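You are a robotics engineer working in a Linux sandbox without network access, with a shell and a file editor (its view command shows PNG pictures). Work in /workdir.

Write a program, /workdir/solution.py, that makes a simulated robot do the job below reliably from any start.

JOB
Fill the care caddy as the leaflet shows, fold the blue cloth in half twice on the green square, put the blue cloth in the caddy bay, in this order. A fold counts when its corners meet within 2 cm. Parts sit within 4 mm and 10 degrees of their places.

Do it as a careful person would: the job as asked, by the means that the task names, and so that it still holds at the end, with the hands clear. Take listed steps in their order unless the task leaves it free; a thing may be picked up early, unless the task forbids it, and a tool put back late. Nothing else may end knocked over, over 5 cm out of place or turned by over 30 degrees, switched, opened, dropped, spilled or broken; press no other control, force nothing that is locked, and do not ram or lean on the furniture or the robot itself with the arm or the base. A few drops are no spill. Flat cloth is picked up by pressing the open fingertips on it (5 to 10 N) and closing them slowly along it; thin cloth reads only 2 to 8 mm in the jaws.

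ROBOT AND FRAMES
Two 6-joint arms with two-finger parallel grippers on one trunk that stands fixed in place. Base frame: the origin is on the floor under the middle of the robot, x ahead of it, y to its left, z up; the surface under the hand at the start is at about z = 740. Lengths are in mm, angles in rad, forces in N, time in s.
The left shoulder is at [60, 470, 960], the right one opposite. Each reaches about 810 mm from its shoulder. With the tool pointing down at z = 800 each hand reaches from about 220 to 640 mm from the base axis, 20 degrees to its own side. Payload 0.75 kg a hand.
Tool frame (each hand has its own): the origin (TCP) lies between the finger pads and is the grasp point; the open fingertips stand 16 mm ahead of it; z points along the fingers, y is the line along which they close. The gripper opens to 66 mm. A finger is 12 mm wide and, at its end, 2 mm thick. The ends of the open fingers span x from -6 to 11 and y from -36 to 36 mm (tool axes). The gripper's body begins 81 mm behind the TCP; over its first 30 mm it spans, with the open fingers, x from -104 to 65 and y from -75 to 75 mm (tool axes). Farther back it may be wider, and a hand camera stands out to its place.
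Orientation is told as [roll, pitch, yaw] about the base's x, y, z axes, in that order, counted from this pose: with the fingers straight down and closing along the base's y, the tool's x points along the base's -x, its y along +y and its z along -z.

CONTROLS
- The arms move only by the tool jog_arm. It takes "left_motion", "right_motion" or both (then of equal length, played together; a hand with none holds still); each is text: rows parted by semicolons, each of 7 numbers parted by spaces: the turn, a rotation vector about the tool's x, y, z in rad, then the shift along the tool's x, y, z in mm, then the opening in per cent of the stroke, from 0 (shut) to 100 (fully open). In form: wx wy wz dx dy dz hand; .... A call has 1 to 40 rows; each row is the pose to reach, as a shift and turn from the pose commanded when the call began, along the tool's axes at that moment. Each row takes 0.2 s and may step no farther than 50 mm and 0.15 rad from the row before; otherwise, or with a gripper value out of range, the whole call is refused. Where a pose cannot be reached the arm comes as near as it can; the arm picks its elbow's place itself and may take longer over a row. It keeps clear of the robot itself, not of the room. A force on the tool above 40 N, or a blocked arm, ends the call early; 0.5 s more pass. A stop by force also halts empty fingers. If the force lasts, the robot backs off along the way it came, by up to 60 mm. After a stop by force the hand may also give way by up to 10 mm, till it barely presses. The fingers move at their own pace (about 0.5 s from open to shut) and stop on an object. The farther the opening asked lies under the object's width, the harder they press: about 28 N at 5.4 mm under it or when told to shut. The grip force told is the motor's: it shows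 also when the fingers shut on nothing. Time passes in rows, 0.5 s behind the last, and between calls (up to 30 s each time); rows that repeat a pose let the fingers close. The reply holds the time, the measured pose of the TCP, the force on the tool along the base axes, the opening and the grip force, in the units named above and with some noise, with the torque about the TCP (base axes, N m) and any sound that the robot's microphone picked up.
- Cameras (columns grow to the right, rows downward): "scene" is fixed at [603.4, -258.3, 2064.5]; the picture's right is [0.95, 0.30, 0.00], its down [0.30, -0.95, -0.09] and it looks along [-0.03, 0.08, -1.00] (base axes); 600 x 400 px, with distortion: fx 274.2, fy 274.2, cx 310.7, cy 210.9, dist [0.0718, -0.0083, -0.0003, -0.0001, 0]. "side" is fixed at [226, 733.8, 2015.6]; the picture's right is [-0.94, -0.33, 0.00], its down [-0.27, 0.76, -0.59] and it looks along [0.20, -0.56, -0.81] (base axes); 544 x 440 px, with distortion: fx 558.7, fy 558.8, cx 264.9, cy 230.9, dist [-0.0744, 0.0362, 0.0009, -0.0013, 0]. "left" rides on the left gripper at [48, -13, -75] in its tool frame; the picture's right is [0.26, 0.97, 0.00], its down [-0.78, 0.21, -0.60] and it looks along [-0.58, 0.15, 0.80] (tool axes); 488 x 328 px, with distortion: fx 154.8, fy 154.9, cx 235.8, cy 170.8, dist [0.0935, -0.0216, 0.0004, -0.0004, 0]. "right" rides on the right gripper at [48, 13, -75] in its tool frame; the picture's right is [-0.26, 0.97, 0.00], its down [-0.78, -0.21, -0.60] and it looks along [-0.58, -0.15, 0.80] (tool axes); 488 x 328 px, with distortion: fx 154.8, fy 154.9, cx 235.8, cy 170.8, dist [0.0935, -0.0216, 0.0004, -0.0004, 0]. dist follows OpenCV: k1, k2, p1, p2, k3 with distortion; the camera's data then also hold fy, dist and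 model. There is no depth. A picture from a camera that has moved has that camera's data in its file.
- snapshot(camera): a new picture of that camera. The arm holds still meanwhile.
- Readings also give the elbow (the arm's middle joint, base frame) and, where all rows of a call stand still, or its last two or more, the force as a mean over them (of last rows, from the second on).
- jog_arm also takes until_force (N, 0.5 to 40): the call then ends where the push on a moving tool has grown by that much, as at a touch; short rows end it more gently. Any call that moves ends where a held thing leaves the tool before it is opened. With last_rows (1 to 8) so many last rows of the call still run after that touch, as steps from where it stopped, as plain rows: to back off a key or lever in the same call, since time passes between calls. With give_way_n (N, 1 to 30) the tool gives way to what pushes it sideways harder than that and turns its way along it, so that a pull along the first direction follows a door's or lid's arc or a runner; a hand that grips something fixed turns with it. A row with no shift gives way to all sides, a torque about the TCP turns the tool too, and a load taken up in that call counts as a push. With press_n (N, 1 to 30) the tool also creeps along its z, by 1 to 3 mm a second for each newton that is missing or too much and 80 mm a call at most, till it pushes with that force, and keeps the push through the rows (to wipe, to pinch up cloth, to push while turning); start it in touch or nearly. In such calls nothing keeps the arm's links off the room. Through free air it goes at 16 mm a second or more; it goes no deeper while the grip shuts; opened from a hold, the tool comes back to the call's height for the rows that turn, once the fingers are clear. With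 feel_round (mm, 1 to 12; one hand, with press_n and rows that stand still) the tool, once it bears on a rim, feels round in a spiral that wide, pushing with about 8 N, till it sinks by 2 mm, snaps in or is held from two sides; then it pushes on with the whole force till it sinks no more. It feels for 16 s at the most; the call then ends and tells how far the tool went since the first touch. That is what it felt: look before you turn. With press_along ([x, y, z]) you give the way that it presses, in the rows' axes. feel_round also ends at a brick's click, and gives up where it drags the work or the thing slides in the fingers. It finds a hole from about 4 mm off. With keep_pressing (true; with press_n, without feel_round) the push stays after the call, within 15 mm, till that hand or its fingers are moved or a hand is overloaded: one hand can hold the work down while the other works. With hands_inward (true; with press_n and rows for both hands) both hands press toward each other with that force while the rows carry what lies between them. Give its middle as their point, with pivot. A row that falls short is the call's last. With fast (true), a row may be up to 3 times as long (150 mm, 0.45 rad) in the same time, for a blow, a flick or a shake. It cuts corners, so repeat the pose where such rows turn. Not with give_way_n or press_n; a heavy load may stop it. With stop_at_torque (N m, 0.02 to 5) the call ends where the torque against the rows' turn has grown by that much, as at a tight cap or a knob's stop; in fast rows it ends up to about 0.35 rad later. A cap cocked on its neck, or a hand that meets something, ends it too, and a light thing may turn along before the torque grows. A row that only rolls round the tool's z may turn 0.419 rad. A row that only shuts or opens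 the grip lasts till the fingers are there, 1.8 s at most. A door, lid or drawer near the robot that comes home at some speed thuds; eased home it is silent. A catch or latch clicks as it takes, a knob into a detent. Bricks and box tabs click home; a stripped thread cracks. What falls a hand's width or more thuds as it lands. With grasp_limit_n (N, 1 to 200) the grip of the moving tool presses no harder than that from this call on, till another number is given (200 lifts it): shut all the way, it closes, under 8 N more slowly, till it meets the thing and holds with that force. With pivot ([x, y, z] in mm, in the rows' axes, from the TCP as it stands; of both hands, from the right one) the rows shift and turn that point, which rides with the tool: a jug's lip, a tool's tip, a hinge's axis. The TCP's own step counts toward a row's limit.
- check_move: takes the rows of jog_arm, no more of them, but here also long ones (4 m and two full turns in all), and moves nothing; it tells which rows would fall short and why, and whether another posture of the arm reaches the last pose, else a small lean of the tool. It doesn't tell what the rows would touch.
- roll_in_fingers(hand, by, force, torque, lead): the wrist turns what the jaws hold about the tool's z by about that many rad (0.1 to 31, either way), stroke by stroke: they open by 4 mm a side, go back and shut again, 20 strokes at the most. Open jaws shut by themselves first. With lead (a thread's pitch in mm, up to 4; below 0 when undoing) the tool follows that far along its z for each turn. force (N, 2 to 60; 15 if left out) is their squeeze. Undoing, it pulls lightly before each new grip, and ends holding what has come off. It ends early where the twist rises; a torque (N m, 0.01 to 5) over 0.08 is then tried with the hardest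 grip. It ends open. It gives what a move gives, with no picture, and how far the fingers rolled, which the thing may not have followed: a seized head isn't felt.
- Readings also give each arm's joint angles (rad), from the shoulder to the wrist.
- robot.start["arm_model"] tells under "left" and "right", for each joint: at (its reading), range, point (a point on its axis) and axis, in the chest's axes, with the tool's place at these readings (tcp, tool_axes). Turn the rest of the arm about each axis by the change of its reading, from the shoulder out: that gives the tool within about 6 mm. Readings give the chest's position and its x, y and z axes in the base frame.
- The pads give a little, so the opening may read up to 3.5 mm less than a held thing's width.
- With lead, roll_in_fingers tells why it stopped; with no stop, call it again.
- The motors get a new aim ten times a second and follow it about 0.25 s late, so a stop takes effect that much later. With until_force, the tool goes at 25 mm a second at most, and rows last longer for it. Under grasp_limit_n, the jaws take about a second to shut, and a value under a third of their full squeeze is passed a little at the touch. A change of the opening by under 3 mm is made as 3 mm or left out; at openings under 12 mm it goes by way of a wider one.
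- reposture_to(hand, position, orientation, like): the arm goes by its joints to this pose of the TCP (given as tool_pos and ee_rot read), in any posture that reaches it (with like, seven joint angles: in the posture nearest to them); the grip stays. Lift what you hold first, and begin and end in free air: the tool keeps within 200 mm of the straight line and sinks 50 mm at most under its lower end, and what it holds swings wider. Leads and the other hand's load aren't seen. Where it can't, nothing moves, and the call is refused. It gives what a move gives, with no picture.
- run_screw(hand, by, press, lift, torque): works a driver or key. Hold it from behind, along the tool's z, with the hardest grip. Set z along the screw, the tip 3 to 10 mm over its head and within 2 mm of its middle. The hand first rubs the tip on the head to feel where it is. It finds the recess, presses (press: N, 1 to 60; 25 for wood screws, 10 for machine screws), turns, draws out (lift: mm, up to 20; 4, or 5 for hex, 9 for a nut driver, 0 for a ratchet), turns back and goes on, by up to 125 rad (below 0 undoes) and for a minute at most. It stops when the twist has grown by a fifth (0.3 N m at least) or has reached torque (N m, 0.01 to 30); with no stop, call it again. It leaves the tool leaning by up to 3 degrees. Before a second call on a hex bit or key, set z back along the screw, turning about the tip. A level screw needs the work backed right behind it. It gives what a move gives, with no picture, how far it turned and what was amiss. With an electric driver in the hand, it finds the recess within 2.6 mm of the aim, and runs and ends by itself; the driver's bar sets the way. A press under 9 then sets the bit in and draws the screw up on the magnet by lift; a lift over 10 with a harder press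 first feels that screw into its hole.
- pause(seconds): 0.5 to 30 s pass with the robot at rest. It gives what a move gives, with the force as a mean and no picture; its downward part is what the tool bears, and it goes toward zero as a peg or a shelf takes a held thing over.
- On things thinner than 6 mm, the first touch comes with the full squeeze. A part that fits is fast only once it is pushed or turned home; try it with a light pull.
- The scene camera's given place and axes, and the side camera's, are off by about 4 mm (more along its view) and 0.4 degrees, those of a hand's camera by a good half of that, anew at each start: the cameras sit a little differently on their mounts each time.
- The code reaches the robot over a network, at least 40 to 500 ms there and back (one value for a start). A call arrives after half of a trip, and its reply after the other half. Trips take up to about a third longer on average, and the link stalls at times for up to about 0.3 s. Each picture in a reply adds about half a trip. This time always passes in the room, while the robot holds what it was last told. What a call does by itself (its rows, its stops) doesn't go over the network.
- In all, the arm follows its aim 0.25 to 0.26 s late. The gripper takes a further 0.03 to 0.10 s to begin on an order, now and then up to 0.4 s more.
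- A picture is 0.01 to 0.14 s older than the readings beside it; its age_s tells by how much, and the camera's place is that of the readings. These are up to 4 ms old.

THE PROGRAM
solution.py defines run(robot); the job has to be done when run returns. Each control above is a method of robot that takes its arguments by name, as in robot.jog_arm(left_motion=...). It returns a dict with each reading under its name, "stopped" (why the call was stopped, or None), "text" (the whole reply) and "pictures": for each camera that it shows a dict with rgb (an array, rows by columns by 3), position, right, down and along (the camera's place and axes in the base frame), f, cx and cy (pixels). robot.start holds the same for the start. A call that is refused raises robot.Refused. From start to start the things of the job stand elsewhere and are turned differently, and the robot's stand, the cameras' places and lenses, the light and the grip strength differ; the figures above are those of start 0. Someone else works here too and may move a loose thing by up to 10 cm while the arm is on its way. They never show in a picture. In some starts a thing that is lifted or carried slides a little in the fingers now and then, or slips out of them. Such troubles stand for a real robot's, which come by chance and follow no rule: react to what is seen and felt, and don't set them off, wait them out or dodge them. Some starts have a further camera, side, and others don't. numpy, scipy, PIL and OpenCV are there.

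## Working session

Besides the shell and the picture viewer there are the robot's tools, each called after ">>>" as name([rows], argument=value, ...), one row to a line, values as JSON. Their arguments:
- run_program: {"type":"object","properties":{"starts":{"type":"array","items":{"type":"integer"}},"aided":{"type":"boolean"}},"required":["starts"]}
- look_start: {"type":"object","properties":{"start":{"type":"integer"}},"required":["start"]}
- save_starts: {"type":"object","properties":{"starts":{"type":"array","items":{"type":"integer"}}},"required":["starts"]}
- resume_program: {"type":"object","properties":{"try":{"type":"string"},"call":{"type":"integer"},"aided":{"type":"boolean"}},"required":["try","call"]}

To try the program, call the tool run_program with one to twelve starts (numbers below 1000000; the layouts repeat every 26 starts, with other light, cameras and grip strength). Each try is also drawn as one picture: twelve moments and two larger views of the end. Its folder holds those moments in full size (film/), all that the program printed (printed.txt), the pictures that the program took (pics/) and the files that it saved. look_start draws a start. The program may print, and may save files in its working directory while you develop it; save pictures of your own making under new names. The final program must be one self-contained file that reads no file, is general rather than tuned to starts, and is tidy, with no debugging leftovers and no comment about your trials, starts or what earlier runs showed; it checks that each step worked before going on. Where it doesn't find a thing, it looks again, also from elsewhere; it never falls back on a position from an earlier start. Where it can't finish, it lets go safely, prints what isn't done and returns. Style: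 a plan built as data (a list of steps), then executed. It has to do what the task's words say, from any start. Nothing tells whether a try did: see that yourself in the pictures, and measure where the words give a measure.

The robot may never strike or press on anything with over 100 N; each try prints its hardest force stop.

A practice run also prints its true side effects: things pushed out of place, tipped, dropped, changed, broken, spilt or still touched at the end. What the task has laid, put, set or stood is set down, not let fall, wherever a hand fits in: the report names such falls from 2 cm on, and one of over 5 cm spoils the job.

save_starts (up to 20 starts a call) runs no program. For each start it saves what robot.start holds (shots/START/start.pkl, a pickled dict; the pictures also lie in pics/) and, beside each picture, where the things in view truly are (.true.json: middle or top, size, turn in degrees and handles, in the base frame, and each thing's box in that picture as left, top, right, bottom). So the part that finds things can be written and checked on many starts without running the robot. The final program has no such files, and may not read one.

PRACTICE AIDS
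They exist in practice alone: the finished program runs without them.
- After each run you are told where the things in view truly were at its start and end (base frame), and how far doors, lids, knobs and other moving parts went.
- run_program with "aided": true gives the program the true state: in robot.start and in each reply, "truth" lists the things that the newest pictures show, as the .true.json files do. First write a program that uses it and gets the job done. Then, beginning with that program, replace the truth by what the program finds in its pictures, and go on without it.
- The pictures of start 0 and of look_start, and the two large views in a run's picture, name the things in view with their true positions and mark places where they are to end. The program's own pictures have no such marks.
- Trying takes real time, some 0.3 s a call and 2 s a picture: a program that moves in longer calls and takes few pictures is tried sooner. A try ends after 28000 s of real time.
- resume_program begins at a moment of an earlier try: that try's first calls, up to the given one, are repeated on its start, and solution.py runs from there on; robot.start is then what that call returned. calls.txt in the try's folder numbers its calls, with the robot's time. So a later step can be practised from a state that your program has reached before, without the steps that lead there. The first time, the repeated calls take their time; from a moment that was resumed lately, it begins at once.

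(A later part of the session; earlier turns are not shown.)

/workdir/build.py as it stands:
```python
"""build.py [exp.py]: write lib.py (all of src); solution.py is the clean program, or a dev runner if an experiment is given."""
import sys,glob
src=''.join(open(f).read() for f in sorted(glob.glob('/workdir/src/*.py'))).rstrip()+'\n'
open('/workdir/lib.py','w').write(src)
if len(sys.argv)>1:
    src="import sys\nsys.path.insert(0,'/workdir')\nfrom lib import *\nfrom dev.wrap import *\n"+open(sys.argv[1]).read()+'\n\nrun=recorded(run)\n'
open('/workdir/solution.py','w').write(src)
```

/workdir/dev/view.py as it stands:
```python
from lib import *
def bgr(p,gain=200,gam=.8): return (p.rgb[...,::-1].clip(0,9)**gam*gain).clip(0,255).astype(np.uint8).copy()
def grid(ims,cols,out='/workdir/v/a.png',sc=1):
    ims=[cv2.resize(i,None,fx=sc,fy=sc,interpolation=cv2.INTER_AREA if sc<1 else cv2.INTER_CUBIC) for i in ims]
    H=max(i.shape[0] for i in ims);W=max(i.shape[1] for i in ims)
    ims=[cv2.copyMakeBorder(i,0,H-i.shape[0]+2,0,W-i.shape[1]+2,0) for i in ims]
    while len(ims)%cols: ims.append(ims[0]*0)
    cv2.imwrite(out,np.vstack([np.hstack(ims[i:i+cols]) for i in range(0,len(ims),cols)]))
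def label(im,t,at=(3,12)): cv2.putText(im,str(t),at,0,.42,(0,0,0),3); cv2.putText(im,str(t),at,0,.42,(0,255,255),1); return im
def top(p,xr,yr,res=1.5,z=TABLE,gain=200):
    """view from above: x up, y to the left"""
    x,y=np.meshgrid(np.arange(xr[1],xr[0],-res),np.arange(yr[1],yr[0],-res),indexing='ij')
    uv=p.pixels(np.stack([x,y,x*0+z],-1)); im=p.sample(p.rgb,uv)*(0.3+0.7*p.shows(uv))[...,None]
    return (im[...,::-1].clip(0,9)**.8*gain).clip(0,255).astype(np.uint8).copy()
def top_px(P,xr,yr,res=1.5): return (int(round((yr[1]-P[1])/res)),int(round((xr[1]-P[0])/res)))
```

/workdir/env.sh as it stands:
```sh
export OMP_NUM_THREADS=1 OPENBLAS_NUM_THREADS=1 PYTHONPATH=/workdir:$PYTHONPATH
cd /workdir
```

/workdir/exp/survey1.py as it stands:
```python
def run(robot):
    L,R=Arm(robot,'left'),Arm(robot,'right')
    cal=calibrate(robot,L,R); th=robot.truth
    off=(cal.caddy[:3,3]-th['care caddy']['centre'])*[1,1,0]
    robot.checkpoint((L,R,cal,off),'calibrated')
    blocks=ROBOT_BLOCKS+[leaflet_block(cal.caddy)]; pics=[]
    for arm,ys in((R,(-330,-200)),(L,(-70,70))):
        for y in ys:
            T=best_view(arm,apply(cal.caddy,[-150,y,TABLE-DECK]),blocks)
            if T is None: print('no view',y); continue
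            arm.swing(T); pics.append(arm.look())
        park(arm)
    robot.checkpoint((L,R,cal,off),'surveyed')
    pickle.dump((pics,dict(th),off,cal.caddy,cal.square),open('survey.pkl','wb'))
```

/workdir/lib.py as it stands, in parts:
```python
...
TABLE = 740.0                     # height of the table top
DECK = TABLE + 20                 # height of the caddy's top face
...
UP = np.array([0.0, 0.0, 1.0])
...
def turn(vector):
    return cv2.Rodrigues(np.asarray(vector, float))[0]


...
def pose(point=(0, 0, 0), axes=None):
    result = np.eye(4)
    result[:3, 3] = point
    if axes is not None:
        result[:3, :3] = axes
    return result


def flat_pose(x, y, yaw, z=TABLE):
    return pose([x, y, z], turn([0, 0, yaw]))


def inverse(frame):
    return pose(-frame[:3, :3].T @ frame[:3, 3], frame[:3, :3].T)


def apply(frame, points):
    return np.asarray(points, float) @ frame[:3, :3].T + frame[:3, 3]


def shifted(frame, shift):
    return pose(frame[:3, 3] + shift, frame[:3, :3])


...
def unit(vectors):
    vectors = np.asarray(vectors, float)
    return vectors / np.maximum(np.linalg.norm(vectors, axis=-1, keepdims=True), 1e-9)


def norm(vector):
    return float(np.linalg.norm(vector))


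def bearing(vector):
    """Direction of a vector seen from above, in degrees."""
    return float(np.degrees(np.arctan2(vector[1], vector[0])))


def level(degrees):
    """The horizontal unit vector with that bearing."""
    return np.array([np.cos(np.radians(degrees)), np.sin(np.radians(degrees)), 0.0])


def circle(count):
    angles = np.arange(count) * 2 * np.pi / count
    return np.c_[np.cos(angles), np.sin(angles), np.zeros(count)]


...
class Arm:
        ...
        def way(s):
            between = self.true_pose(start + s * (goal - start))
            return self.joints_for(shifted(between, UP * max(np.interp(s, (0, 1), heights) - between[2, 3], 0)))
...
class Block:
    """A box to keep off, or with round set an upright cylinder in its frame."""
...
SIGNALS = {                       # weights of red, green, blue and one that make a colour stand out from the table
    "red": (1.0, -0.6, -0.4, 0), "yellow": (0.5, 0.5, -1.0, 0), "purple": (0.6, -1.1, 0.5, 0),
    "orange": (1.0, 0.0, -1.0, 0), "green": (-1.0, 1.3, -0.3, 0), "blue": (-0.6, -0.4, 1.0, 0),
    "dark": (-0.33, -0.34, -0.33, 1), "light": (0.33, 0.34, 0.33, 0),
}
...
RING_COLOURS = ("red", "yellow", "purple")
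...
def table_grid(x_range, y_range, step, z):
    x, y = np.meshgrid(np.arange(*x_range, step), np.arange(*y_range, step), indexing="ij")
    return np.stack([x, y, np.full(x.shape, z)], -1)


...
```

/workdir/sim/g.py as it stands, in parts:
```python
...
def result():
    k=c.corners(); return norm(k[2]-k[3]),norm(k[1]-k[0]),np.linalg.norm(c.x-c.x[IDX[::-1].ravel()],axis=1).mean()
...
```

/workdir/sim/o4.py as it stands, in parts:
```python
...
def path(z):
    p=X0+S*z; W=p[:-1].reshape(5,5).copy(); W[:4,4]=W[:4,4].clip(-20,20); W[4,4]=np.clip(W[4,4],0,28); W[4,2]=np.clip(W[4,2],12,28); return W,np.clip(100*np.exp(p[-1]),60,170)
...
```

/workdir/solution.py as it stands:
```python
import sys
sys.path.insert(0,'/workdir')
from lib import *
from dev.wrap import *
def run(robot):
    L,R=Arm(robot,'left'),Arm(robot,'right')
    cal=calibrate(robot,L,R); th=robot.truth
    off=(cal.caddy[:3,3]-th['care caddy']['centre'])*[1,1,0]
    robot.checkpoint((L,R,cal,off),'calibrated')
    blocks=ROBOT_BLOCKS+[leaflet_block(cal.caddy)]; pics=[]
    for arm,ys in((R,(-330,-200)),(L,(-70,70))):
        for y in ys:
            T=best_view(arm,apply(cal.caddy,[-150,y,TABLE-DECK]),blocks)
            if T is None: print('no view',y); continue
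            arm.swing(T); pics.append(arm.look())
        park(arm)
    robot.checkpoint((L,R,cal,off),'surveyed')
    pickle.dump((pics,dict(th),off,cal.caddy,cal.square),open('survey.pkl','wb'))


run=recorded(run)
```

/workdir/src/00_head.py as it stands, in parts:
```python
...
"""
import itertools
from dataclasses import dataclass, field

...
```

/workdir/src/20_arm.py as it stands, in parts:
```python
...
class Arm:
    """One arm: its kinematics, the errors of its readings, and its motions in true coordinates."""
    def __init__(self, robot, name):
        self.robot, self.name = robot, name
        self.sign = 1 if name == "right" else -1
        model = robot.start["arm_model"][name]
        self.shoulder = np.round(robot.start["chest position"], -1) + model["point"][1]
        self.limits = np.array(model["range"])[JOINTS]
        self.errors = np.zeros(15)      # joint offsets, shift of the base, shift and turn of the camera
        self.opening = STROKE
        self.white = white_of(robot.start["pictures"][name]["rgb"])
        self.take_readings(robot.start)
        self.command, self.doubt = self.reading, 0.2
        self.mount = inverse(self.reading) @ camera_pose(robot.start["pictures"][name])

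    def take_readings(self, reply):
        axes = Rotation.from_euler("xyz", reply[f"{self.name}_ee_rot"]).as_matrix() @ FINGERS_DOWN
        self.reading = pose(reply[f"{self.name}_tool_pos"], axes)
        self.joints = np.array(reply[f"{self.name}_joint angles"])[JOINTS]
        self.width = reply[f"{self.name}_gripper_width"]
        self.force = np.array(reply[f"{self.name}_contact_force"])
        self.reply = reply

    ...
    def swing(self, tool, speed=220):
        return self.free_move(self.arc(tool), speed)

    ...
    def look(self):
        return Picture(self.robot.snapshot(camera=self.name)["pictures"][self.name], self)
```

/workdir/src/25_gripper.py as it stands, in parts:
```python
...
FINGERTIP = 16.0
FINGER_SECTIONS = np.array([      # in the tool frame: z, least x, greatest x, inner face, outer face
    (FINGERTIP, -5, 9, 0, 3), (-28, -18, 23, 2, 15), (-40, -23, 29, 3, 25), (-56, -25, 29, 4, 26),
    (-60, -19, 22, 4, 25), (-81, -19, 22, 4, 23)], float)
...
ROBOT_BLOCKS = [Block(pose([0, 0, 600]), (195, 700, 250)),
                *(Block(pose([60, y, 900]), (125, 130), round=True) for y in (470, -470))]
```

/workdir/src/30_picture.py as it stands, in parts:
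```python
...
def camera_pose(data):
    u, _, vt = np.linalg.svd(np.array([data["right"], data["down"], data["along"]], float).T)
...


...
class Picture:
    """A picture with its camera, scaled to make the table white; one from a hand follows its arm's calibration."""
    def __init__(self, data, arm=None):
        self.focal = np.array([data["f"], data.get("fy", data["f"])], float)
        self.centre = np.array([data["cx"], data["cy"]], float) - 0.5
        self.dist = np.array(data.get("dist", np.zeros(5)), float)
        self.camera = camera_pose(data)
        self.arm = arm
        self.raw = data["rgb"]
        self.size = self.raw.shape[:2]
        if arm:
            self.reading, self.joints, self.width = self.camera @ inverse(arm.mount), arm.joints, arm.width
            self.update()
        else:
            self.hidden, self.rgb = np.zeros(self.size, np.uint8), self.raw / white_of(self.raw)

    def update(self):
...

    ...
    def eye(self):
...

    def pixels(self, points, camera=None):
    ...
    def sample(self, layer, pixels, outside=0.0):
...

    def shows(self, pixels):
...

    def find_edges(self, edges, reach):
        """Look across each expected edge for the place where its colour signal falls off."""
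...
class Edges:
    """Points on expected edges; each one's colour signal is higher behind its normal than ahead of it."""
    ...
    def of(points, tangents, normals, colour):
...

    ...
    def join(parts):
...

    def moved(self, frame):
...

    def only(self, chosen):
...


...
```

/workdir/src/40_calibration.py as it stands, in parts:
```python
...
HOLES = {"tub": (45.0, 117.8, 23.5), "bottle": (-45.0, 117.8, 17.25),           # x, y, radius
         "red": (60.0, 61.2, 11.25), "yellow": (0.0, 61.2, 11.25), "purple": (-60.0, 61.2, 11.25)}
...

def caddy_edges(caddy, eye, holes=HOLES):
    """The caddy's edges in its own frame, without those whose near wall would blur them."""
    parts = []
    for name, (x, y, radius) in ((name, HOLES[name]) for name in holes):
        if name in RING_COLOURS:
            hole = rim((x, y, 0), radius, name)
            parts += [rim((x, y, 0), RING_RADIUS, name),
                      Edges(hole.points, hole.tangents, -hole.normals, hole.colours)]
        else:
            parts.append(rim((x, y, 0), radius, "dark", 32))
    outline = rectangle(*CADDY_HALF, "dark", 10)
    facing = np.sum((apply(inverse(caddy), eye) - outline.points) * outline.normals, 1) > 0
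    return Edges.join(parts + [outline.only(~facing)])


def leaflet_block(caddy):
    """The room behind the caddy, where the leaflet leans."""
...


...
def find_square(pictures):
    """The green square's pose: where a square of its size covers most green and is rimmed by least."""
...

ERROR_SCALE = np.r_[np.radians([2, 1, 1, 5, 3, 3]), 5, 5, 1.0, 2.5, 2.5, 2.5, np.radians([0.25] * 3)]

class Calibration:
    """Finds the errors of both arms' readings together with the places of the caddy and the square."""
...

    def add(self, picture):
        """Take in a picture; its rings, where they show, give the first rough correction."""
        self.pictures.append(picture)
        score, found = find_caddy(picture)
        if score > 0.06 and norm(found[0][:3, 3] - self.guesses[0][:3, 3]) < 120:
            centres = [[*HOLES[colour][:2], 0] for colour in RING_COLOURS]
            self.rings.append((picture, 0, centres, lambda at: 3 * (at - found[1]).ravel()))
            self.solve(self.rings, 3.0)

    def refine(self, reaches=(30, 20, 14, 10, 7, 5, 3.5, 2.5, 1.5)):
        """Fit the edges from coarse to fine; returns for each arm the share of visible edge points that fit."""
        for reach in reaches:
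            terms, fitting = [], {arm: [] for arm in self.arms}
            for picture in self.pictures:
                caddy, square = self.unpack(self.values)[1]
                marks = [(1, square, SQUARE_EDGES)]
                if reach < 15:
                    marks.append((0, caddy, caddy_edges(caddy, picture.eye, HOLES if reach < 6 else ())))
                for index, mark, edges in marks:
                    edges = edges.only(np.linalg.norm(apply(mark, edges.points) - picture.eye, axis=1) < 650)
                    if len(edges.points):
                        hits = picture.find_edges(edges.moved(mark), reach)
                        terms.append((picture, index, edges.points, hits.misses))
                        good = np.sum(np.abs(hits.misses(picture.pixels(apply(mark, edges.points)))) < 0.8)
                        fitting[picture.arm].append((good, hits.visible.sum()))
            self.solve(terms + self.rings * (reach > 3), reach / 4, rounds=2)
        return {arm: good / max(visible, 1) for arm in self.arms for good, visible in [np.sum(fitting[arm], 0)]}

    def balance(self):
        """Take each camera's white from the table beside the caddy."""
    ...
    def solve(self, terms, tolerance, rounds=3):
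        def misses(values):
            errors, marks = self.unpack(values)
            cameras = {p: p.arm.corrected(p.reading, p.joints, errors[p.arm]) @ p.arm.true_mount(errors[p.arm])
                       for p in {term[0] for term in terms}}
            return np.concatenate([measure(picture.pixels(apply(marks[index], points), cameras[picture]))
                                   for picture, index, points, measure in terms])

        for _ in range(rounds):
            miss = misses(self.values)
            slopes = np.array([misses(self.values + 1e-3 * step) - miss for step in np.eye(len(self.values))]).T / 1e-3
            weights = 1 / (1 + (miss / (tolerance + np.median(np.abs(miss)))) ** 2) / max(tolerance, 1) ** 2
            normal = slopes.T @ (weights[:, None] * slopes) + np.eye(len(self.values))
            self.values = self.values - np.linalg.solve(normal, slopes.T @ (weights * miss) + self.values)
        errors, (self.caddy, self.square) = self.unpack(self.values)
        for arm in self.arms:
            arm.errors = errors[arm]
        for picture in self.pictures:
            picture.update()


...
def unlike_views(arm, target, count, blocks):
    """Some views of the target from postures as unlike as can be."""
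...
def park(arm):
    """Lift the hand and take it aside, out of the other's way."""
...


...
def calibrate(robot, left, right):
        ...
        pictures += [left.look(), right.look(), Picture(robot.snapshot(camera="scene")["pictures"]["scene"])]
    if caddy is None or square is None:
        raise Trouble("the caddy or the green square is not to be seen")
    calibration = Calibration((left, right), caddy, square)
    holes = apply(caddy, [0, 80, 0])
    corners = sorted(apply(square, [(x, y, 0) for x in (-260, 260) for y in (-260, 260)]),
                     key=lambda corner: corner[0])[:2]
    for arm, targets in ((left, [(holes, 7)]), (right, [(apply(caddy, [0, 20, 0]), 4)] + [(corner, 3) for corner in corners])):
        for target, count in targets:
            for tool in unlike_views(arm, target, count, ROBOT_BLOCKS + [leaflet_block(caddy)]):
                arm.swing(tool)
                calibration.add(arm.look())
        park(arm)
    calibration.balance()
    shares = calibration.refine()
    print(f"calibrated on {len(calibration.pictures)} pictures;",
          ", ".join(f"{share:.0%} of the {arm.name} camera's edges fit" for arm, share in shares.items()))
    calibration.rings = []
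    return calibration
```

```bash
cd /workdir; . env.sh; python - <<'E'
s=open('src/00_head.py').read()
s=s.replace("import itertools\n","import copy\nimport itertools\n")
open('src/00_head.py','w').write(s)

s=open('src/20_arm.py').read()
s=s.replace("""        self.mount = inverse(self.reading) @ camera_pose(robot.start["pictures"][name])
""","""        self.mount = self.told_mount = inverse(self.reading) @ camera_pose(robot.start["pictures"][name])
""")
open('src/20_arm.py','w').write(s)

s=open('src/25_gripper.py').read()
s=s.replace("(FINGERTIP, -5, 9, 0, 3), (-28, -18, 23, 2, 15), (-40,","(FINGERTIP, -4, 9, 0, 3), (-28, -17, 21, 2, 19), (-40,")
open('src/25_gripper.py','w').write(s)

s=open('src/30_picture.py').read()
s=s.replace("self.camera @ inverse(arm.mount), arm.joints","self.camera @ inverse(arm.told_mount), arm.joints")
s=s.rstrip()+'''


def descend(misses, values, tolerance, rounds=2):
    """Robust least squares for values that are expected within about one of zero."""
    for _ in range(rounds):
        miss = misses(values)
        if not len(miss):
            break
        slopes = np.array([misses(values + 1e-3 * step) - miss for step in np.eye(len(values))]).T / 1e-3
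        weights = 1 / (1 + (miss / (tolerance + np.median(np.abs(miss)))) ** 2) / max(tolerance, 1) ** 2
        normal = slopes.T @ (weights[:, None] * slopes) + np.eye(len(values))
        values = values - np.linalg.solve(normal, slopes.T @ (weights * miss) + values)
    return values


def fit(edges_of, guess, pictures, spread, reaches, axes=np.eye(3)):
    """The pose near the guess at which a thing's edges lie on those in the pictures, and the share that then do.

    edges_of(eye) gives them in its own frame; spread tells how far it may be off along and about the axes (mm, degrees).
    """
    def frame_at(values):
        shift, twist = np.reshape(values * spread, (2, 3)) @ axes.T
        return pose(guess[:3, 3] + shift, turn(np.radians(twist)) @ guess[:3, :3])

    def misses(values):
        frame = frame_at(values)
        return np.concatenate([hits.misses(picture.pixels(apply(frame, points))) for picture, points, hits in terms])

    values = np.zeros(6)
    for reach in reaches:
        terms, frame = [], frame_at(values)
        for picture in pictures:
            edges = edges_of(apply(inverse(frame), picture.eye))
            terms.append((picture, edges.points, picture.find_edges(edges.moved(frame), reach)))
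        values = descend(misses, values, reach / 4)
    visible = sum(hits.visible.sum() for _, _, hits in terms)
    return frame_at(values), np.sum(np.abs(misses(values)) < 0.8) / max(visible, 12)


'''
open('src/30_picture.py','w').write(s)

s=open('src/40_calibration.py').read()
a=s.index("        for _ in range(rounds):\n            miss = misses(self.values)"); b=s.index("        errors, (self.caddy, self.square) = self.unpack")
s=s[:a]+"        self.values = descend(misses, self.values, tolerance, rounds)\n"+s[b:]
s=s.replace("5, 5, 1.0, 2.5, 2.5, 2.5, np.radians([0.25] * 3)]","5, 5, 1.0, 0.5, 0.5, 0.5, np.radians([0.25] * 3)]")
s=s.replace('''ERROR_SCALE =''','''def find_mount(arm, pictures):
    """Correct the camera's place on the hand by where the open fingers show in its pictures."""
    outlines = []
    for side in (-1, 1):
        for start, end, normal in (((7.8, 2.8, 16), (17.0, 20.9, -28), (1, 0.5, 0)),
                                   ((-0.7, -0.2, 16), (-16.3, 4.1, -28), (-0.3, -1, 0))):
            points = (np.linspace(start, end, 45)[12:] + [0, pictures[0].width / 2, 0]) * [1, side, 1]
            outlines.append(Edges.of(points, unit(points[1] - points[0]), np.multiply(normal, [1, side, 1]), "dark"))
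    blur = copy.copy(pictures[0])
    blur.rgb, blur.hidden, blur.camera = np.mean([p.rgb for p in pictures], 0), 0 * blur.hidden, arm.mount
    hand, _ = fit(lambda eye: Edges.join(outlines), np.eye(4), [blur], (2.5, 2, 4, 0.1, 0.1, 0.1), (12, 8, 5, 3, 2))
    arm.mount = inverse(hand) @ arm.mount


ERROR_SCALE =''')
s=s.replace('''    def add(self, picture):
        """Take in a picture; its rings, where they show, give the first rough correction."""
''','''    def add(self, picture):
        """Take in a picture; its rings, where they show, give the first rough correction."""
        picture.update()
''')
old=s[s.index("        for target, count in targets:"):s.index("    calibration.balance()")]
s=s.replace(old,'''        pictures = []
        for target, count in targets:
            for tool in unlike_views(arm, target, count, ROBOT_BLOCKS + [leaflet_block(caddy)]):
                arm.swing(tool)
                pictures.append(arm.look())
        park(arm)
        find_mount(arm, pictures)
        for picture in pictures:
            calibration.add(picture)
''')
s=s.replace("def caddy_edges(caddy, eye, holes=HOLES):","def caddy_edges(eye, holes=HOLES):").replace("(apply(inverse(caddy), eye) - outline.points)","(eye - outline.points)")
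s=s.replace("caddy_edges(caddy, picture.eye, HOLES if reach < 6 else ())","caddy_edges(apply(inverse(caddy), picture.eye), HOLES if reach < 6 else ())")
open('src/40_calibration.py','w').write(s)
E
cat > dev/recal.py <<'E'
from dev.view import *
import pickle,sys,time,os
np.set_printoptions(linewidth=200,suppress=True,precision=1)
def recal(run,quiet=False):
    st,log=pickle.load(open(f'/workdir/runs/{run}/log.pkl','rb'))
    class Rb: start=st
    A={n:Arm(Rb,n) for n in('left','right')}
    pics=[Picture(d,A.get(n)) for n,d in st['pictures'].items()]
    sc,f=max(map(find_caddy,pics),key=lambda r:r[0]); cal=Calibration(tuple(A.values()),f[0],find_square(pics)); P=[]; truth={t['name']:t for t in st.get('truth',[])}
    for name,kw,r in log:
        if name=='snapshot':
            c=kw['camera']
            if c in A: P.append(Picture(r['pictures'][c],A[c]))
            if len(P)<=21: truth.update({t['name']:t for t in r.get('truth',[])})
        else:
            for a in A.values(): a.take_readings(r)
    for a in A.values():
        ps=[p for p in P[:17] if p.arm is a]; find_mount(a,ps)
        for p in ps: cal.add(p)
    cal.balance(); t=time.time(); sh=cal.refine(); cal.rings=[]
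    for p in P: p.update()
    quiet or print(run,[round(float(v),2) for v in sh.values()],'%.1fs'%(time.time()-t),*[f"{np.degrees(a.errors[:6])} {a.errors[6:12]} {a.mount[:3,3]-a.told_mount[:3,3]}" for a in A.values()])
    cal.later=P[17:]; cal.truth=truth; cal.off=(cal.caddy[:3,3]-truth['care caddy']['centre'])*[1,1,0] if truth else None
    return cal
def load(run):
    f=f'/workdir/runs/{run}/recal.pkl'
    if not os.path.exists(f):
        cal=recal(run); cal.pictures=[]
        for a in cal.arms: a.robot=a.reply=None
        pickle.dump(cal,open(f,'wb'))
    return pickle.load(open(f,'rb'))
if __name__=='__main__':
    for r in sys.argv[1:]: load(r)
E
python build.py exp/survey1.py; python dev/recal.py 037_start5 $(ls runs | grep ^039) | tr -s ' ' | cut -c1-220
```

```text
037_start5 [0.89, 0.67] 5.4s [-0.7 0.1 -0.2 1.9 1.5 1.5] [ 0.4 2.6 -0.8 -0.2 -0. -0.3] [ 2.1 -0.1 -1.8] [-1.3 -0.7 0.3 4.5 1.3 2.8] [ 1.6 -3. -1.6 -0.7 0.4 0.7] [-0.8 -1. 5. ]
039_start0 [0.82, 0.73] 5.5s [ 0.5 0.5 -0.9 -2.1 0.7 2.8] [-0.2 0.9 -2.1 -0.1 0.6 -0.3] [-0.2 -3.3 -0.1] [-0.2 -0.2 0.5 1. -1.3 2.3] [ 1.1 -0.4 0.7 -0.4 0.3 -0.1] [ 0.4 -1.3 0.5]
039_start11 [0.88, 0.74] 4.9s [ 1.8 0.5 -0.6 -5.9 0.2 -2.4] [-3. -2.9 -0.5 0.1 -0.3 0.4] [ 5.6 0.8 -5.2] [-0.2 -0.4 0. 0.4 1.2 3.5] [ 0.1 1.2 -1.6 -0.2 -0.3 0.5] [-1.3 -1.3 1.7]
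039_start16 [0.85, 0.78] 4.8s [ 0.1 0.2 -0.8 0.2 -1.9 -0.1] [-0.1 0.8 -3.5 0. -0.3 0.1] [0.4 1.8 0. ] [ 0.2 0.2 0.1 -0.4 -4.1 1. ] [-2.5 -1.5 0.5 -0.3 -0.2 0.2] [-0.8 -1. -1.7]
039_start17 [0.76, 0.79] 5.2s [-1.7 -0.1 -0.1 4.2 0.3 2.4] [ 3.3 1.5 0. -0.4 -0.3 0.3] [ 1.3 -0.4 1.6] [-0.1 -0. -0.1 0.9 -2. -2.6] [-0.9 -1.4 -0.9 -0.5 0.2 0.4] [-0.1 -1.3 0.6]
039_start2 [0.74, 0.71] 4.4s [-0.5 -0.1 0.7 0.1 -1.5 0.5] [-0.3 1.5 3. 0.5 -0.7 -0.1] [-3.9 2.5 2.2] [-1.9 -1.2 0.7 6.6 -1.3 0.2] [-1. -3.3 -1.2 0.1 -0.2 0.6] [-0.8 -0.5 -3.5]
039_start20 [0.7, 0.8] 5.2s [ 0.9 -0.1 0.1 -0.5 -0.8 -0.1] [-1.2 2.8 -0.1 -0.1 0.1 -0.6] [ 1.6 2.1 -2.2] [-0.2 0.5 -0.1 -0.9 3.2 -5.5] [ 3.4 -1.1 2. -0.1 0.2 -0.1] [ 1.5 -1.1 -2.3]
039_start22 [0.85, 0.78] 5.6s [-0.6 0.1 -0.2 1.2 -0.3 0.8] [ 1.2 1.6 -0.3 -0.5 -0.3 -0.2] [ 1.1 -0.9 -1.1] [ 1. 0.1 0.2 -2.4 -2.6 -0.7] [-1.4 -0.9 1.1 0.2 -0. 0.2] [ 3.6 -1.3 -4.4]
039_start25 [0.76, 0.72] 4.7s [ 0.8 -0.2 0.2 -1.8 0.9 -3.4] [ 2. -0.6 -0.2 0.8 -0.4 -0.3] [0.5 2.3 2.7] [ 0. 0.1 -0. -0.4 1.4 -6.7] [-0.6 -2.2 0.7 0.3 -0.1 -0.2] [-3.5 -1.1 -1.8]
039_start3 [0.84, 0.8] 5.5s [ 0.1 0.3 -0. -1. 1. 1.1] [1.6 1. 0.5 0.5 0. 0.5] [-3.9 0.5 1.5] [ 0.6 0.2 -0.3 -0.5 -1.4 1.5] [-3.6 -2.8 -0.3 0.3 -0.4 0.3] [ 0.6 3. -3.6]
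039_start4 [0.72, 0.64] 4.7s [ 0.1 0. 0.1 -2.3 0.7 -3.3] [-1.1 -0.8 -0.5 -0.2 0.4 -0.3] [-0.7 0.7 0.7] [ 0. 0.1 -0.3 0.5 0.3 -0.2] [-0.3 0.2 0.1 0.1 0.1 -0.1] [ 3.9 1.1 -4. ]
039_start6 [0.87, 0.83] 5.7s [ 1.5 0.4 -0.6 -1.1 -2. -0.5] [-4. 4.4 -0.2 0.6 -0. 0.5] [ 0.5 -0.9 -1.6] [-1. 0.4 -0.5 1.3 5.2 -1. ] [ 4.8 -1.4 -1.5 0.3 -0. 0.4] [ 1.7 -0.2 -0.2]
039_start9 [0.86, 0.87] 5.8s [ 0.5 0.3 -0.5 -0.5 -1.3 0.8] [-0.9 0.8 -0.1 0.3 -0.7 0.3] [-1.2 1.1 2.3] [-0.7 -0.5 0.5 1.6 -0. 4. ] [ 2. -0.3 -1.5 -0.2 -0.3 0.6] [ 0.3 0.1 -0.3]
```

```bash
cd /workdir; . env.sh; cat > v/t.py <<'E'
from dev.recal import *
import glob,colorsys
runs=sorted(os.path.basename(r) for r in glob.glob('runs/039*'))
spots={'grease':('grease tub',46,0),'label':('grease tub',21,22),'lid':('grease tub lid',13,0),'bottle':('oil bottle',10,16),'shoulder':('oil bottle',56,16),'red':('red nozzle brush',30,10),'yellow':('yellow nozzle brush',30,10),'purple':('purple nozzle brush',30,10),'cap':('oil bottle cap',9,0),'cloth':('blue cloth',2,0),'bristle':('red nozzle brush',88,7)}
S={k:[] for k in spots}; ims=[]
for run in runs:
    cal=load(run)
    if run[-2:] in('t4','16','11'): ims+=[bgr(p) for p in cal.later]
    for k,(n,h,r) in spots.items():
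        t=cal.truth.get(n)
        if not t or (t.get('tilt',0)>20 and k!='cap'): continue
        c=np.array(t['centre'])+cal.off; c[2]=TABLE+h
        for p in cal.later:
            d=(p.eye-c)*[1,1,0]; uv=p.pixels(c+r*unit(d))[None]
            if p.shows(uv)[0] and norm(d)<260 and (r==0 or norm(d)>90): S[k].append(p.sample(p.rgb,uv)[0])
np.set_printoptions(precision=2)
for k,v in S.items():
    v=np.array(v); hsv=np.array([colorsys.rgb_to_hsv(*x) for x in v]); hsv[:,0]=(hsv[:,0]*360+30)%360-30
    print(k,len(v),np.median(v,0),'hue',np.percentile(hsv[:,0],[5,20,50,80,95]).round(),'sat',np.percentile(hsv[:,1],[5,20,50,95]),'val',np.percentile(hsv[:,2],[5,20,50,80,95]))
grid(ims,4,sc=.78)
E
python v/t.py
```

```text
grease 22 [1.04 0.82 0.38] hue [34. 36. 38. 38. 39.] sat [0.23 0.35 0.64 0.71] val [0.94 0.98 1.04 1.11 1.12]
label 12 [0.2  0.34 0.24] hue [118. 132. 138. 142. 144.] sat [0.11 0.19 0.41 0.51] val [0.3  0.31 0.34 0.45 0.56]
lid 28 [0.39 0.71 0.54] hue [143. 144. 145. 146. 148.] sat [0.33 0.39 0.45 0.54] val [0.65 0.68 0.71 0.8  0.84]
bottle 19 [0.54 0.42 0.26] hue [10. 28. 30. 31. 32.] sat [0.19 0.29 0.56 0.68] val [0.37 0.43 0.54 0.64 0.72]
shoulder 18 [0.78 0.58 0.24] hue [30. 32. 34. 35. 35.] sat [0.31 0.56 0.71 0.75] val [0.62 0.73 0.78 0.86 0.93]
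red 18 [0.63 0.26 0.25] hue [0. 2. 3. 3. 5.] sat [0.51 0.57 0.58 0.67] val [0.5  0.54 0.63 0.69 0.75]
yellow 11 [0.78 0.63 0.22] hue [43. 45. 45. 46. 46.] sat [0.68 0.69 0.71 0.79] val [0.7  0.74 0.78 0.8  0.87]
purple 16 [0.43 0.31 0.6 ] hue [263. 265. 267. 267. 268.] sat [0.42 0.43 0.46 0.51] val [0.5  0.52 0.6  0.64 0.64]
cap 20 [0.34 0.35 0.37] hue [213. 223. 235. 241. 267.] sat [0.04 0.05 0.07 0.58] val [0.27 0.29 0.37 0.48 0.81]
cloth 14 [0.37 0.58 0.84] hue [212. 212. 213. 214. 214.] sat [0.53 0.54 0.55 0.56] val [0.73 0.77 0.84 0.87 0.89]
bristle 12 [0.61 0.6  0.57] hue [30. 35. 41. 48. 60.] sat [0.04 0.05 0.06 0.11] val [0.25 0.36 0.61 0.67 0.71]
```

View /workdir/v/a.png

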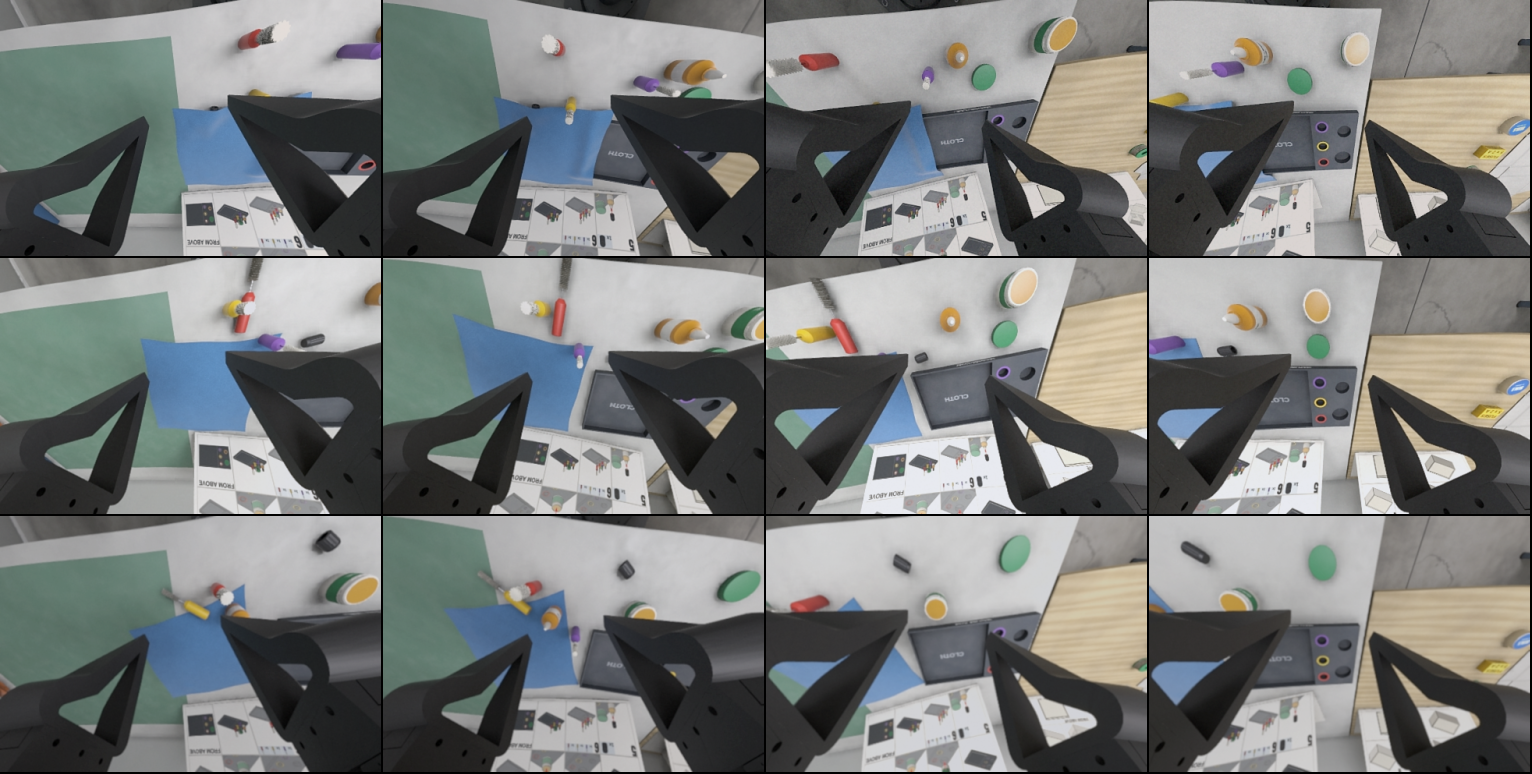

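```bash
cd /workdir; . env.sh; cat > src/50_parts.py <<'E'
# ---------------------------------------------------------------- the parts and how they are found

HUES = {"red": (2, 12), "orange": (34, 8), "yellow": (46, 7), "green": (143, 18), "purple": (266, 18),
        "blue": (213, 16)}        # middle and spread, in degrees


def likeness(rgb, colour):
    """How surely each pixel has this colour, from 0 to 1."""
    hue, saturation, value = np.moveaxis(cv2.cvtColor(np.float32(rgb), cv2.COLOR_RGB2HSV), -1, 0)
    if colour == "dark":
        return np.clip((0.6 - value) * 5, 0, 1) * np.clip((0.45 - saturation) * 5, 0, 1)
    middle, spread = HUES[colour]
    return np.exp(-0.5 * (((hue - middle + 180) % 360 - 180) / spread) ** 2) * np.clip((saturation - 0.2) * 5, 0, 1)


@dataclass(eq=False)
class Part:
    """A round thing; its frame has its origin in its foot and z along its axis."""
    name: str
    profile: list                 # from the foot's middle on: radius, height, colour of the face up to there
    marks: list                   # heights on the axis with the colour that shows there
    bodies: list                  # the cylinders that enclose it: radius, height
    grips: tuple                  # heights at which it can be held
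    pose: np.ndarray = None
    home: bool = False

    @property
    def radius(self):
        return self.bodies[0][0]

    @property
    def height(self):
        return self.bodies[-1][1]

    @property
    def upright(self):
        return self.pose[2, 2] > 0.8

    def middle(self, frame=None):
        return apply(self.pose if frame is None else frame, UP * self.grips[0])

    def blocks(self, frame=None):
        frame = self.pose if frame is None else frame
        return [Block(frame @ pose(UP * height / 2), (radius, height / 2), round=True) for radius, height in self.bodies]

    def edges(self, eye):
        """The outlines of its coloured faces as seen from this point of its frame."""
        corners = np.array([(0, 0)] + [step[:2] for step in self.profile], float)
        colours = [step[2] for step in self.profile]
        slopes = unit(np.diff(corners, axis=0))
        around, found = circle(28), []

        def at(direction, section):
            return section[0] * direction + section[1] * UP

        def faces_eye(k):
            return np.sum((eye - at(around, corners[k])) * at(around, (slopes[k, 1], -slopes[k, 0])), 1) > 0

        for k, colour in enumerate(colours):
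            if colour is None:
                continue
            for other, corner, sign in ((k - 1, k, -1), (k + 1, k + 1, 1)):
                if 0 <= other < len(colours):
                    rim_points = Edges.of(at(around, corners[corner]), np.cross(UP, around), sign * at(around, slopes[k]), colour)
                    found.append(rim_points.only(faces_eye(k) & (~faces_eye(other) | (colours[other] != colour))))
            (radius, height), (outward, upward) = corners[k], slopes[k]
            across = upward * np.hypot(*eye[:2])
            towards = radius * upward + (eye[2] - height) * outward
            if abs(towards) < abs(across):
                for side in (-1, 1):
                    direction = level(bearing(eye) + side * np.degrees(np.arccos(towards / across)))
                    count = int(norm(corners[k + 1] - corners[k]) / 2.5)
                    points = np.linspace(at(direction, corners[k]), at(direction, corners[k + 1]), count + 2)[1:-1]
                    found.append(Edges.of(points, at(direction, slopes[k]), at(direction, (upward, -outward)), colour))
        return Edges.join(found)


def brush(colour):
    return Part(f"{colour} brush", [(10, 0, colour), (10, 50, colour), (5, 55, colour), (0, 55, colour)],
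                [(10, colour), (27, colour), (44, colour)], [(10, 107)], (40,))


def make_parts():
    parts = [Part("tub", [(22, 0, None), (22, 17, None), (22, 37, "green"), (22, 46, None), (18.5, 46, None), (0, 46, "orange")],
                  [(25, "green"), (46, "orange")], [(22, 48)], (38,)),
             Part("lid", [(24, 0, "green"), (24, 13, "green"), (0, 13, "green")], [(7, "green")], [(24, 13)], (7,)),
             Part("bottle", [(16, 0, "orange"), (16, 22, "orange"), (16, 50, None), (16, 58, "orange"), (7.5, 70, "orange"), (0, 70, None)],
                  [(8, "orange"), (60, "orange")], [(16, 66), (7, 90)], (45,)),
             Part("cap", [(9, 0, "dark"), (9, 25, "dark"), (0, 25, "dark")], [(6, "dark"), (19, "dark")], [(9, 25)], (13,)),
             *map(brush, RING_COLOURS)]
    return {part.name: part for part in parts}


def lying_pose(part, heading):
    return pose(UP * part.radius, turn([0, 0, np.radians(heading)]) @ turn([0, np.pi / 2, 0]))


def resting_spread(frame, across=8.0):
    """How far a thing that stands or lies on something may be off a guess."""
    return (across, across, 1.5, 0.7, 0.7, 0.0) if frame[2, 2] > 0.8 else (across, across, 1.5, 1.5, 1.5, 15.0)


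def candidates(part, pictures, grid, count=5):
    """The poses on the grid at which the part's colours show on its axis and not beside it."""
    step, slices = grid[1, 0, 0] - grid[0, 0, 0], {}

    def seen(colour, point):
        height = round(point[2])
        if (colour, height) not in slices:
            total, views = 0, 0
            for picture in pictures:
                pixels = picture.pixels(grid + UP * height)
                weight = picture.shows(pixels) / np.sum((grid - picture.eye) ** 2, -1) * 300 ** 2
                total, views = total + weight * picture.sample(likeness(picture.rgb, colour), pixels), views + weight
            slices[colour, height] = ndimage.gaussian_filter(total / (views + 0.2), part.radius / 3 / step)
        return np.roll(slices[colour, height], -np.round(point[:2] / step).astype(int), (0, 1))

    found = []
    for frames in ([np.eye(4)], [lying_pose(part, heading) for heading in range(0, 360, 20)]):
        frames = [shifted(frame, -part.middle(frame) * [1, 1, 0]) for frame in frames]
        scores = []
        for frame in frames:
            beside = [way for way in circle(8) @ frame[:3, :3].T if abs(way[2]) < 0.1]
            scores.append(np.mean([seen(colour, mark) - np.mean([seen(colour, mark + (part.radius + 8) * way) for way in beside], 0)
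                                   for height, colour in part.marks for mark in [apply(frame, UP * height)]], 0))
        best, which = np.max(scores, 0), np.argmax(scores, 0)
        peaks = np.argwhere((best == ndimage.maximum_filter(best, int(25 / step))) & (best > max(0.06, 0.3 * best.max())))
        for i, j in sorted(peaks, key=lambda peak: -best[tuple(peak)])[:count]:
            found.append(shifted(frames[which[i, j]], grid[i, j]))
    return found


def agreement(part, frame, pictures):
    """The share of the part's outline that has its colour just inside and another just outside."""
    fitting = visible = 0
    for picture in pictures:
        edges = part.edges(apply(inverse(frame), picture.eye)).moved(frame)
        hits = picture.find_edges(edges, 1.5)
        at = picture.pixels(edges.points)
        inside = picture.sample(picture.rgb, at - 1.5 * hits.across)[None]
        coloured = sum(likeness(inside, colour)[0] * np.all(edges.colours == SIGNALS[colour], 1)
                       for colour in {step[2] for step in part.profile if step[2]})
        close = np.abs(np.sum((at - hits.pixels) * hits.across, 1)) < 1.0
        weight = (200 / max(norm(picture.eye - frame[:3, 3]), 200)) ** 2
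        fitting += weight * np.sum(hits.found * close * np.minimum(2 * coloured, 1))
        visible += weight * hits.visible.sum()
    return fitting / max(visible, 12)


def search(part, pictures, grid):
    """The part's possible poses in these pictures with their scores, the best first."""
    results = []
    for guess in candidates(part, pictures, grid):
        turned = flat_pose(0, 0, np.pi, 0)
        mark = apply(guess, UP * np.mean([height for height, _ in part.marks]))
        for frame in [guess] + [pose(mark) @ turned @ pose(-mark) @ guess] * int(guess[2, 2] < 0.5):
            frame, _ = fit(part.edges, frame, pictures, resting_spread(frame), (5, 4, 3, 2, 1.5))
            results.append((agreement(part, frame, pictures), frame))
    return sorted(results, key=lambda result: -result[0])


E
python build.py exp/survey1.py; cat > dev/t_parts.py <<'E'
from dev.recal import *
import glob
NAMES={'tub':'grease tub','lid':'grease tub lid','bottle':'oil bottle','cap':'oil bottle cap','red brush':'red nozzle brush','yellow brush':'yellow nozzle brush','purple brush':'purple nozzle brush'}
def centre(part,F): return apply(F,UP*part.height/2)
if __name__=='__main__':
  for run in sorted(os.path.basename(r) for a in sys.argv[1:] for r in glob.glob(f'runs/{a}')):
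    cal=load(run); c=cal.caddy[:3,3]; grid_=table_grid((c[0]-270,c[0]+120),(c[1]-520,c[1]+180),3,TABLE); out=[]; t0=time.time()
    for n,part in make_parts().items():
        res=search(part,cal.later[:4],grid_); t=cal.truth.get(NAMES[n]); true=np.array(t['centre'])+cal.off if t else np.zeros(3)
        ok=[(s,F) for s,F in res if norm(centre(part,F)-true)<8]; bad=[s for s,F in res if norm(centre(part,F)-true)>=8]
        out.append('%s %s/%.2f'%(n[:3],'%.2f(%.1f)'%(ok[0][0],norm((centre(part,ok[0][1])-true)[:2])) if ok else '---',max(bad,default=0)))
    print(run,' '.join(out),'%.1fs'%(time.time()-t0))
E
python dev/t_parts.py '039*'
```

```text
039_start0 tub 0.47(0.5)/0.27 lid 0.80(0.9)/0.23 bot 0.29(3.0)/0.24 cap 0.89(3.0)/0.48 red 0.71(2.2)/0.38 yel 0.78(3.1)/0.38 pur 1.00(1.6)/0.49 6.4s
039_start11 tub 0.45(0.6)/0.30 lid 0.85(0.8)/0.28 bot 0.42(0.8)/0.19 cap ---/0.58 red 0.61(2.0)/0.42 yel 0.85(1.4)/0.25 pur 0.65(0.1)/0.32 9.5s
039_start16 tub 0.59(0.4)/0.40 lid 0.77(0.4)/0.29 bot 0.50(1.0)/0.19 cap 0.96(1.7)/0.64 red 0.61(0.2)/0.50 yel 0.71(1.5)/0.29 pur 0.91(1.3)/0.42 6.2s
039_start17 tub 0.29(2.0)/0.29 lid 0.81(1.6)/0.21 bot 0.48(2.3)/0.14 cap 1.00(2.0)/0.51 red 0.70(1.4)/0.40 yel 0.90(1.9)/0.35 pur 0.86(2.6)/0.37 7.6s
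039_start2 tub 0.48(0.3)/0.24 lid 0.81(1.6)/0.25 bot 0.43(2.3)/0.24 cap 0.77(2.5)/0.61 red 0.48(3.9)/0.43 yel 0.68(4.7)/0.31 pur 0.90(3.7)/0.41 8.3s
039_start20 tub 0.35(4.2)/0.26 lid 0.78(3.0)/0.29 bot 0.45(3.4)/0.20 cap 0.85(2.7)/0.63 red 0.93(0.6)/0.42 yel 0.64(3.0)/0.31 pur 0.91(1.1)/0.38 10.0s
039_start22 tub 0.47(1.0)/0.31 lid 0.77(0.9)/0.25 bot 0.46(3.8)/0.32 cap 0.93(3.2)/0.66 red 0.86(3.6)/0.42 yel 0.88(2.6)/0.42 pur 1.00(3.7)/0.92 6.4s
039_start25 tub 0.41(1.3)/0.30 lid 0.79(0.9)/0.32 bot 0.48(2.8)/0.24 cap ---/0.52 red 0.74(2.1)/0.36 yel 0.87(2.4)/0.42 pur 0.78(0.8)/0.50 6.7s
039_start3 tub 0.30(0.8)/0.21 lid 0.76(1.8)/0.26 bot 0.48(3.7)/0.24 cap ---/0.67 red 0.86(3.5)/0.46 yel 0.84(4.3)/0.32 pur 0.82(1.9)/0.55 10.4s
039_start4 tub 0.37(1.2)/0.26 lid 0.67(1.1)/0.21 bot 0.24(3.3)/0.30 cap 0.67(2.7)/0.75 red 0.61(2.5)/0.31 yel 0.78(2.4)/0.72 pur 0.81(3.4)/0.55 6.2s
039_start6 tub 0.59(4.7)/0.31 lid 0.82(3.4)/0.30 bot 0.44(2.9)/0.33 cap 0.93(3.9)/0.59 red 0.87(4.0)/0.46 yel 0.66(4.8)/0.52 pur 0.96(1.8)/0.69 8.1s
039_start9 tub 0.45(1.7)/0.27 lid 0.78(0.5)/0.23 bot 0.46(0.5)/0.23 cap ---/0.48 red 0.85(0.7)/0.41 yel 0.90(1.6)/0.32 pur 0.77(0.6)/0.45 6.4s
```

```bash
cd /workdir; . env.sh; cat >> dev/view.py <<'E'
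def overlay(p,part,F,half=40,sc=3,edges=True):
    u,v=p.pixels(apply(F,UP*min(part.height,60)/2)).round(); im=cv2.resize(cv2.getRectSubPix(bgr(p),(2*half+1,2*half+1),(float(u),float(v))),None,fx=sc,fy=sc,interpolation=cv2.INTER_CUBIC)
    if edges:
        e=part.edges(apply(inverse(F),p.eye)).moved(F); h=p.find_edges(e,1.5); at=p.pixels(e.points); ok=h.found&(abs(np.sum((at-h.pixels)*h.across,1))<1)
        for q,o in zip((at-[u,v]+half+.5)*sc-.5,ok): cv2.circle(im,tuple(q.round().astype(int).tolist()),1,(255,0,0) if o else (0,0,255),-1)
    return im
def from_truth(cal,truth,p): return apply(cal.caddy@inverse(flat_pose(*truth['care caddy']['centre'][:2],0,DECK)),p)
E
sed -i "s/true=np.array(t\['centre'\])+cal.off/true=from_truth(cal,cal.truth,t['centre'])/" dev/t_parts.py
cat > v/t.py <<'E'
from dev.t_parts import *
ims=[]
for f in('model2.pkl','model16.pkl'):
  m=pickle.load(open(f,'rb'))
  for n,part in make_parts().items():
    if n not in('tub','bottle','yellow brush','lid'): continue
    ps=[p for k,p in m['parts'] if k==NAMES[n]]
    for p in ps: p.hidden=np.zeros(p.rgb.shape[:2],np.uint8)
    c=from_truth(m['cal'],m['truth'],m['truth'][NAMES[n]]['centre']); F=pose(np.r_[c[:2],TABLE])
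    for p in ps[:3 if n in('tub','bottle') else 1]:
        G,sh=fit(part.edges,F,[p],resting_spread(F),(5,4,3,2,1.5)); ims.append(label(overlay(p,part,G,35,4),'%.2f %s'%(sh,(G-F)[:3,3])))
grid(ims,4)
E
python v/t.py
```

```text
(no output)
```

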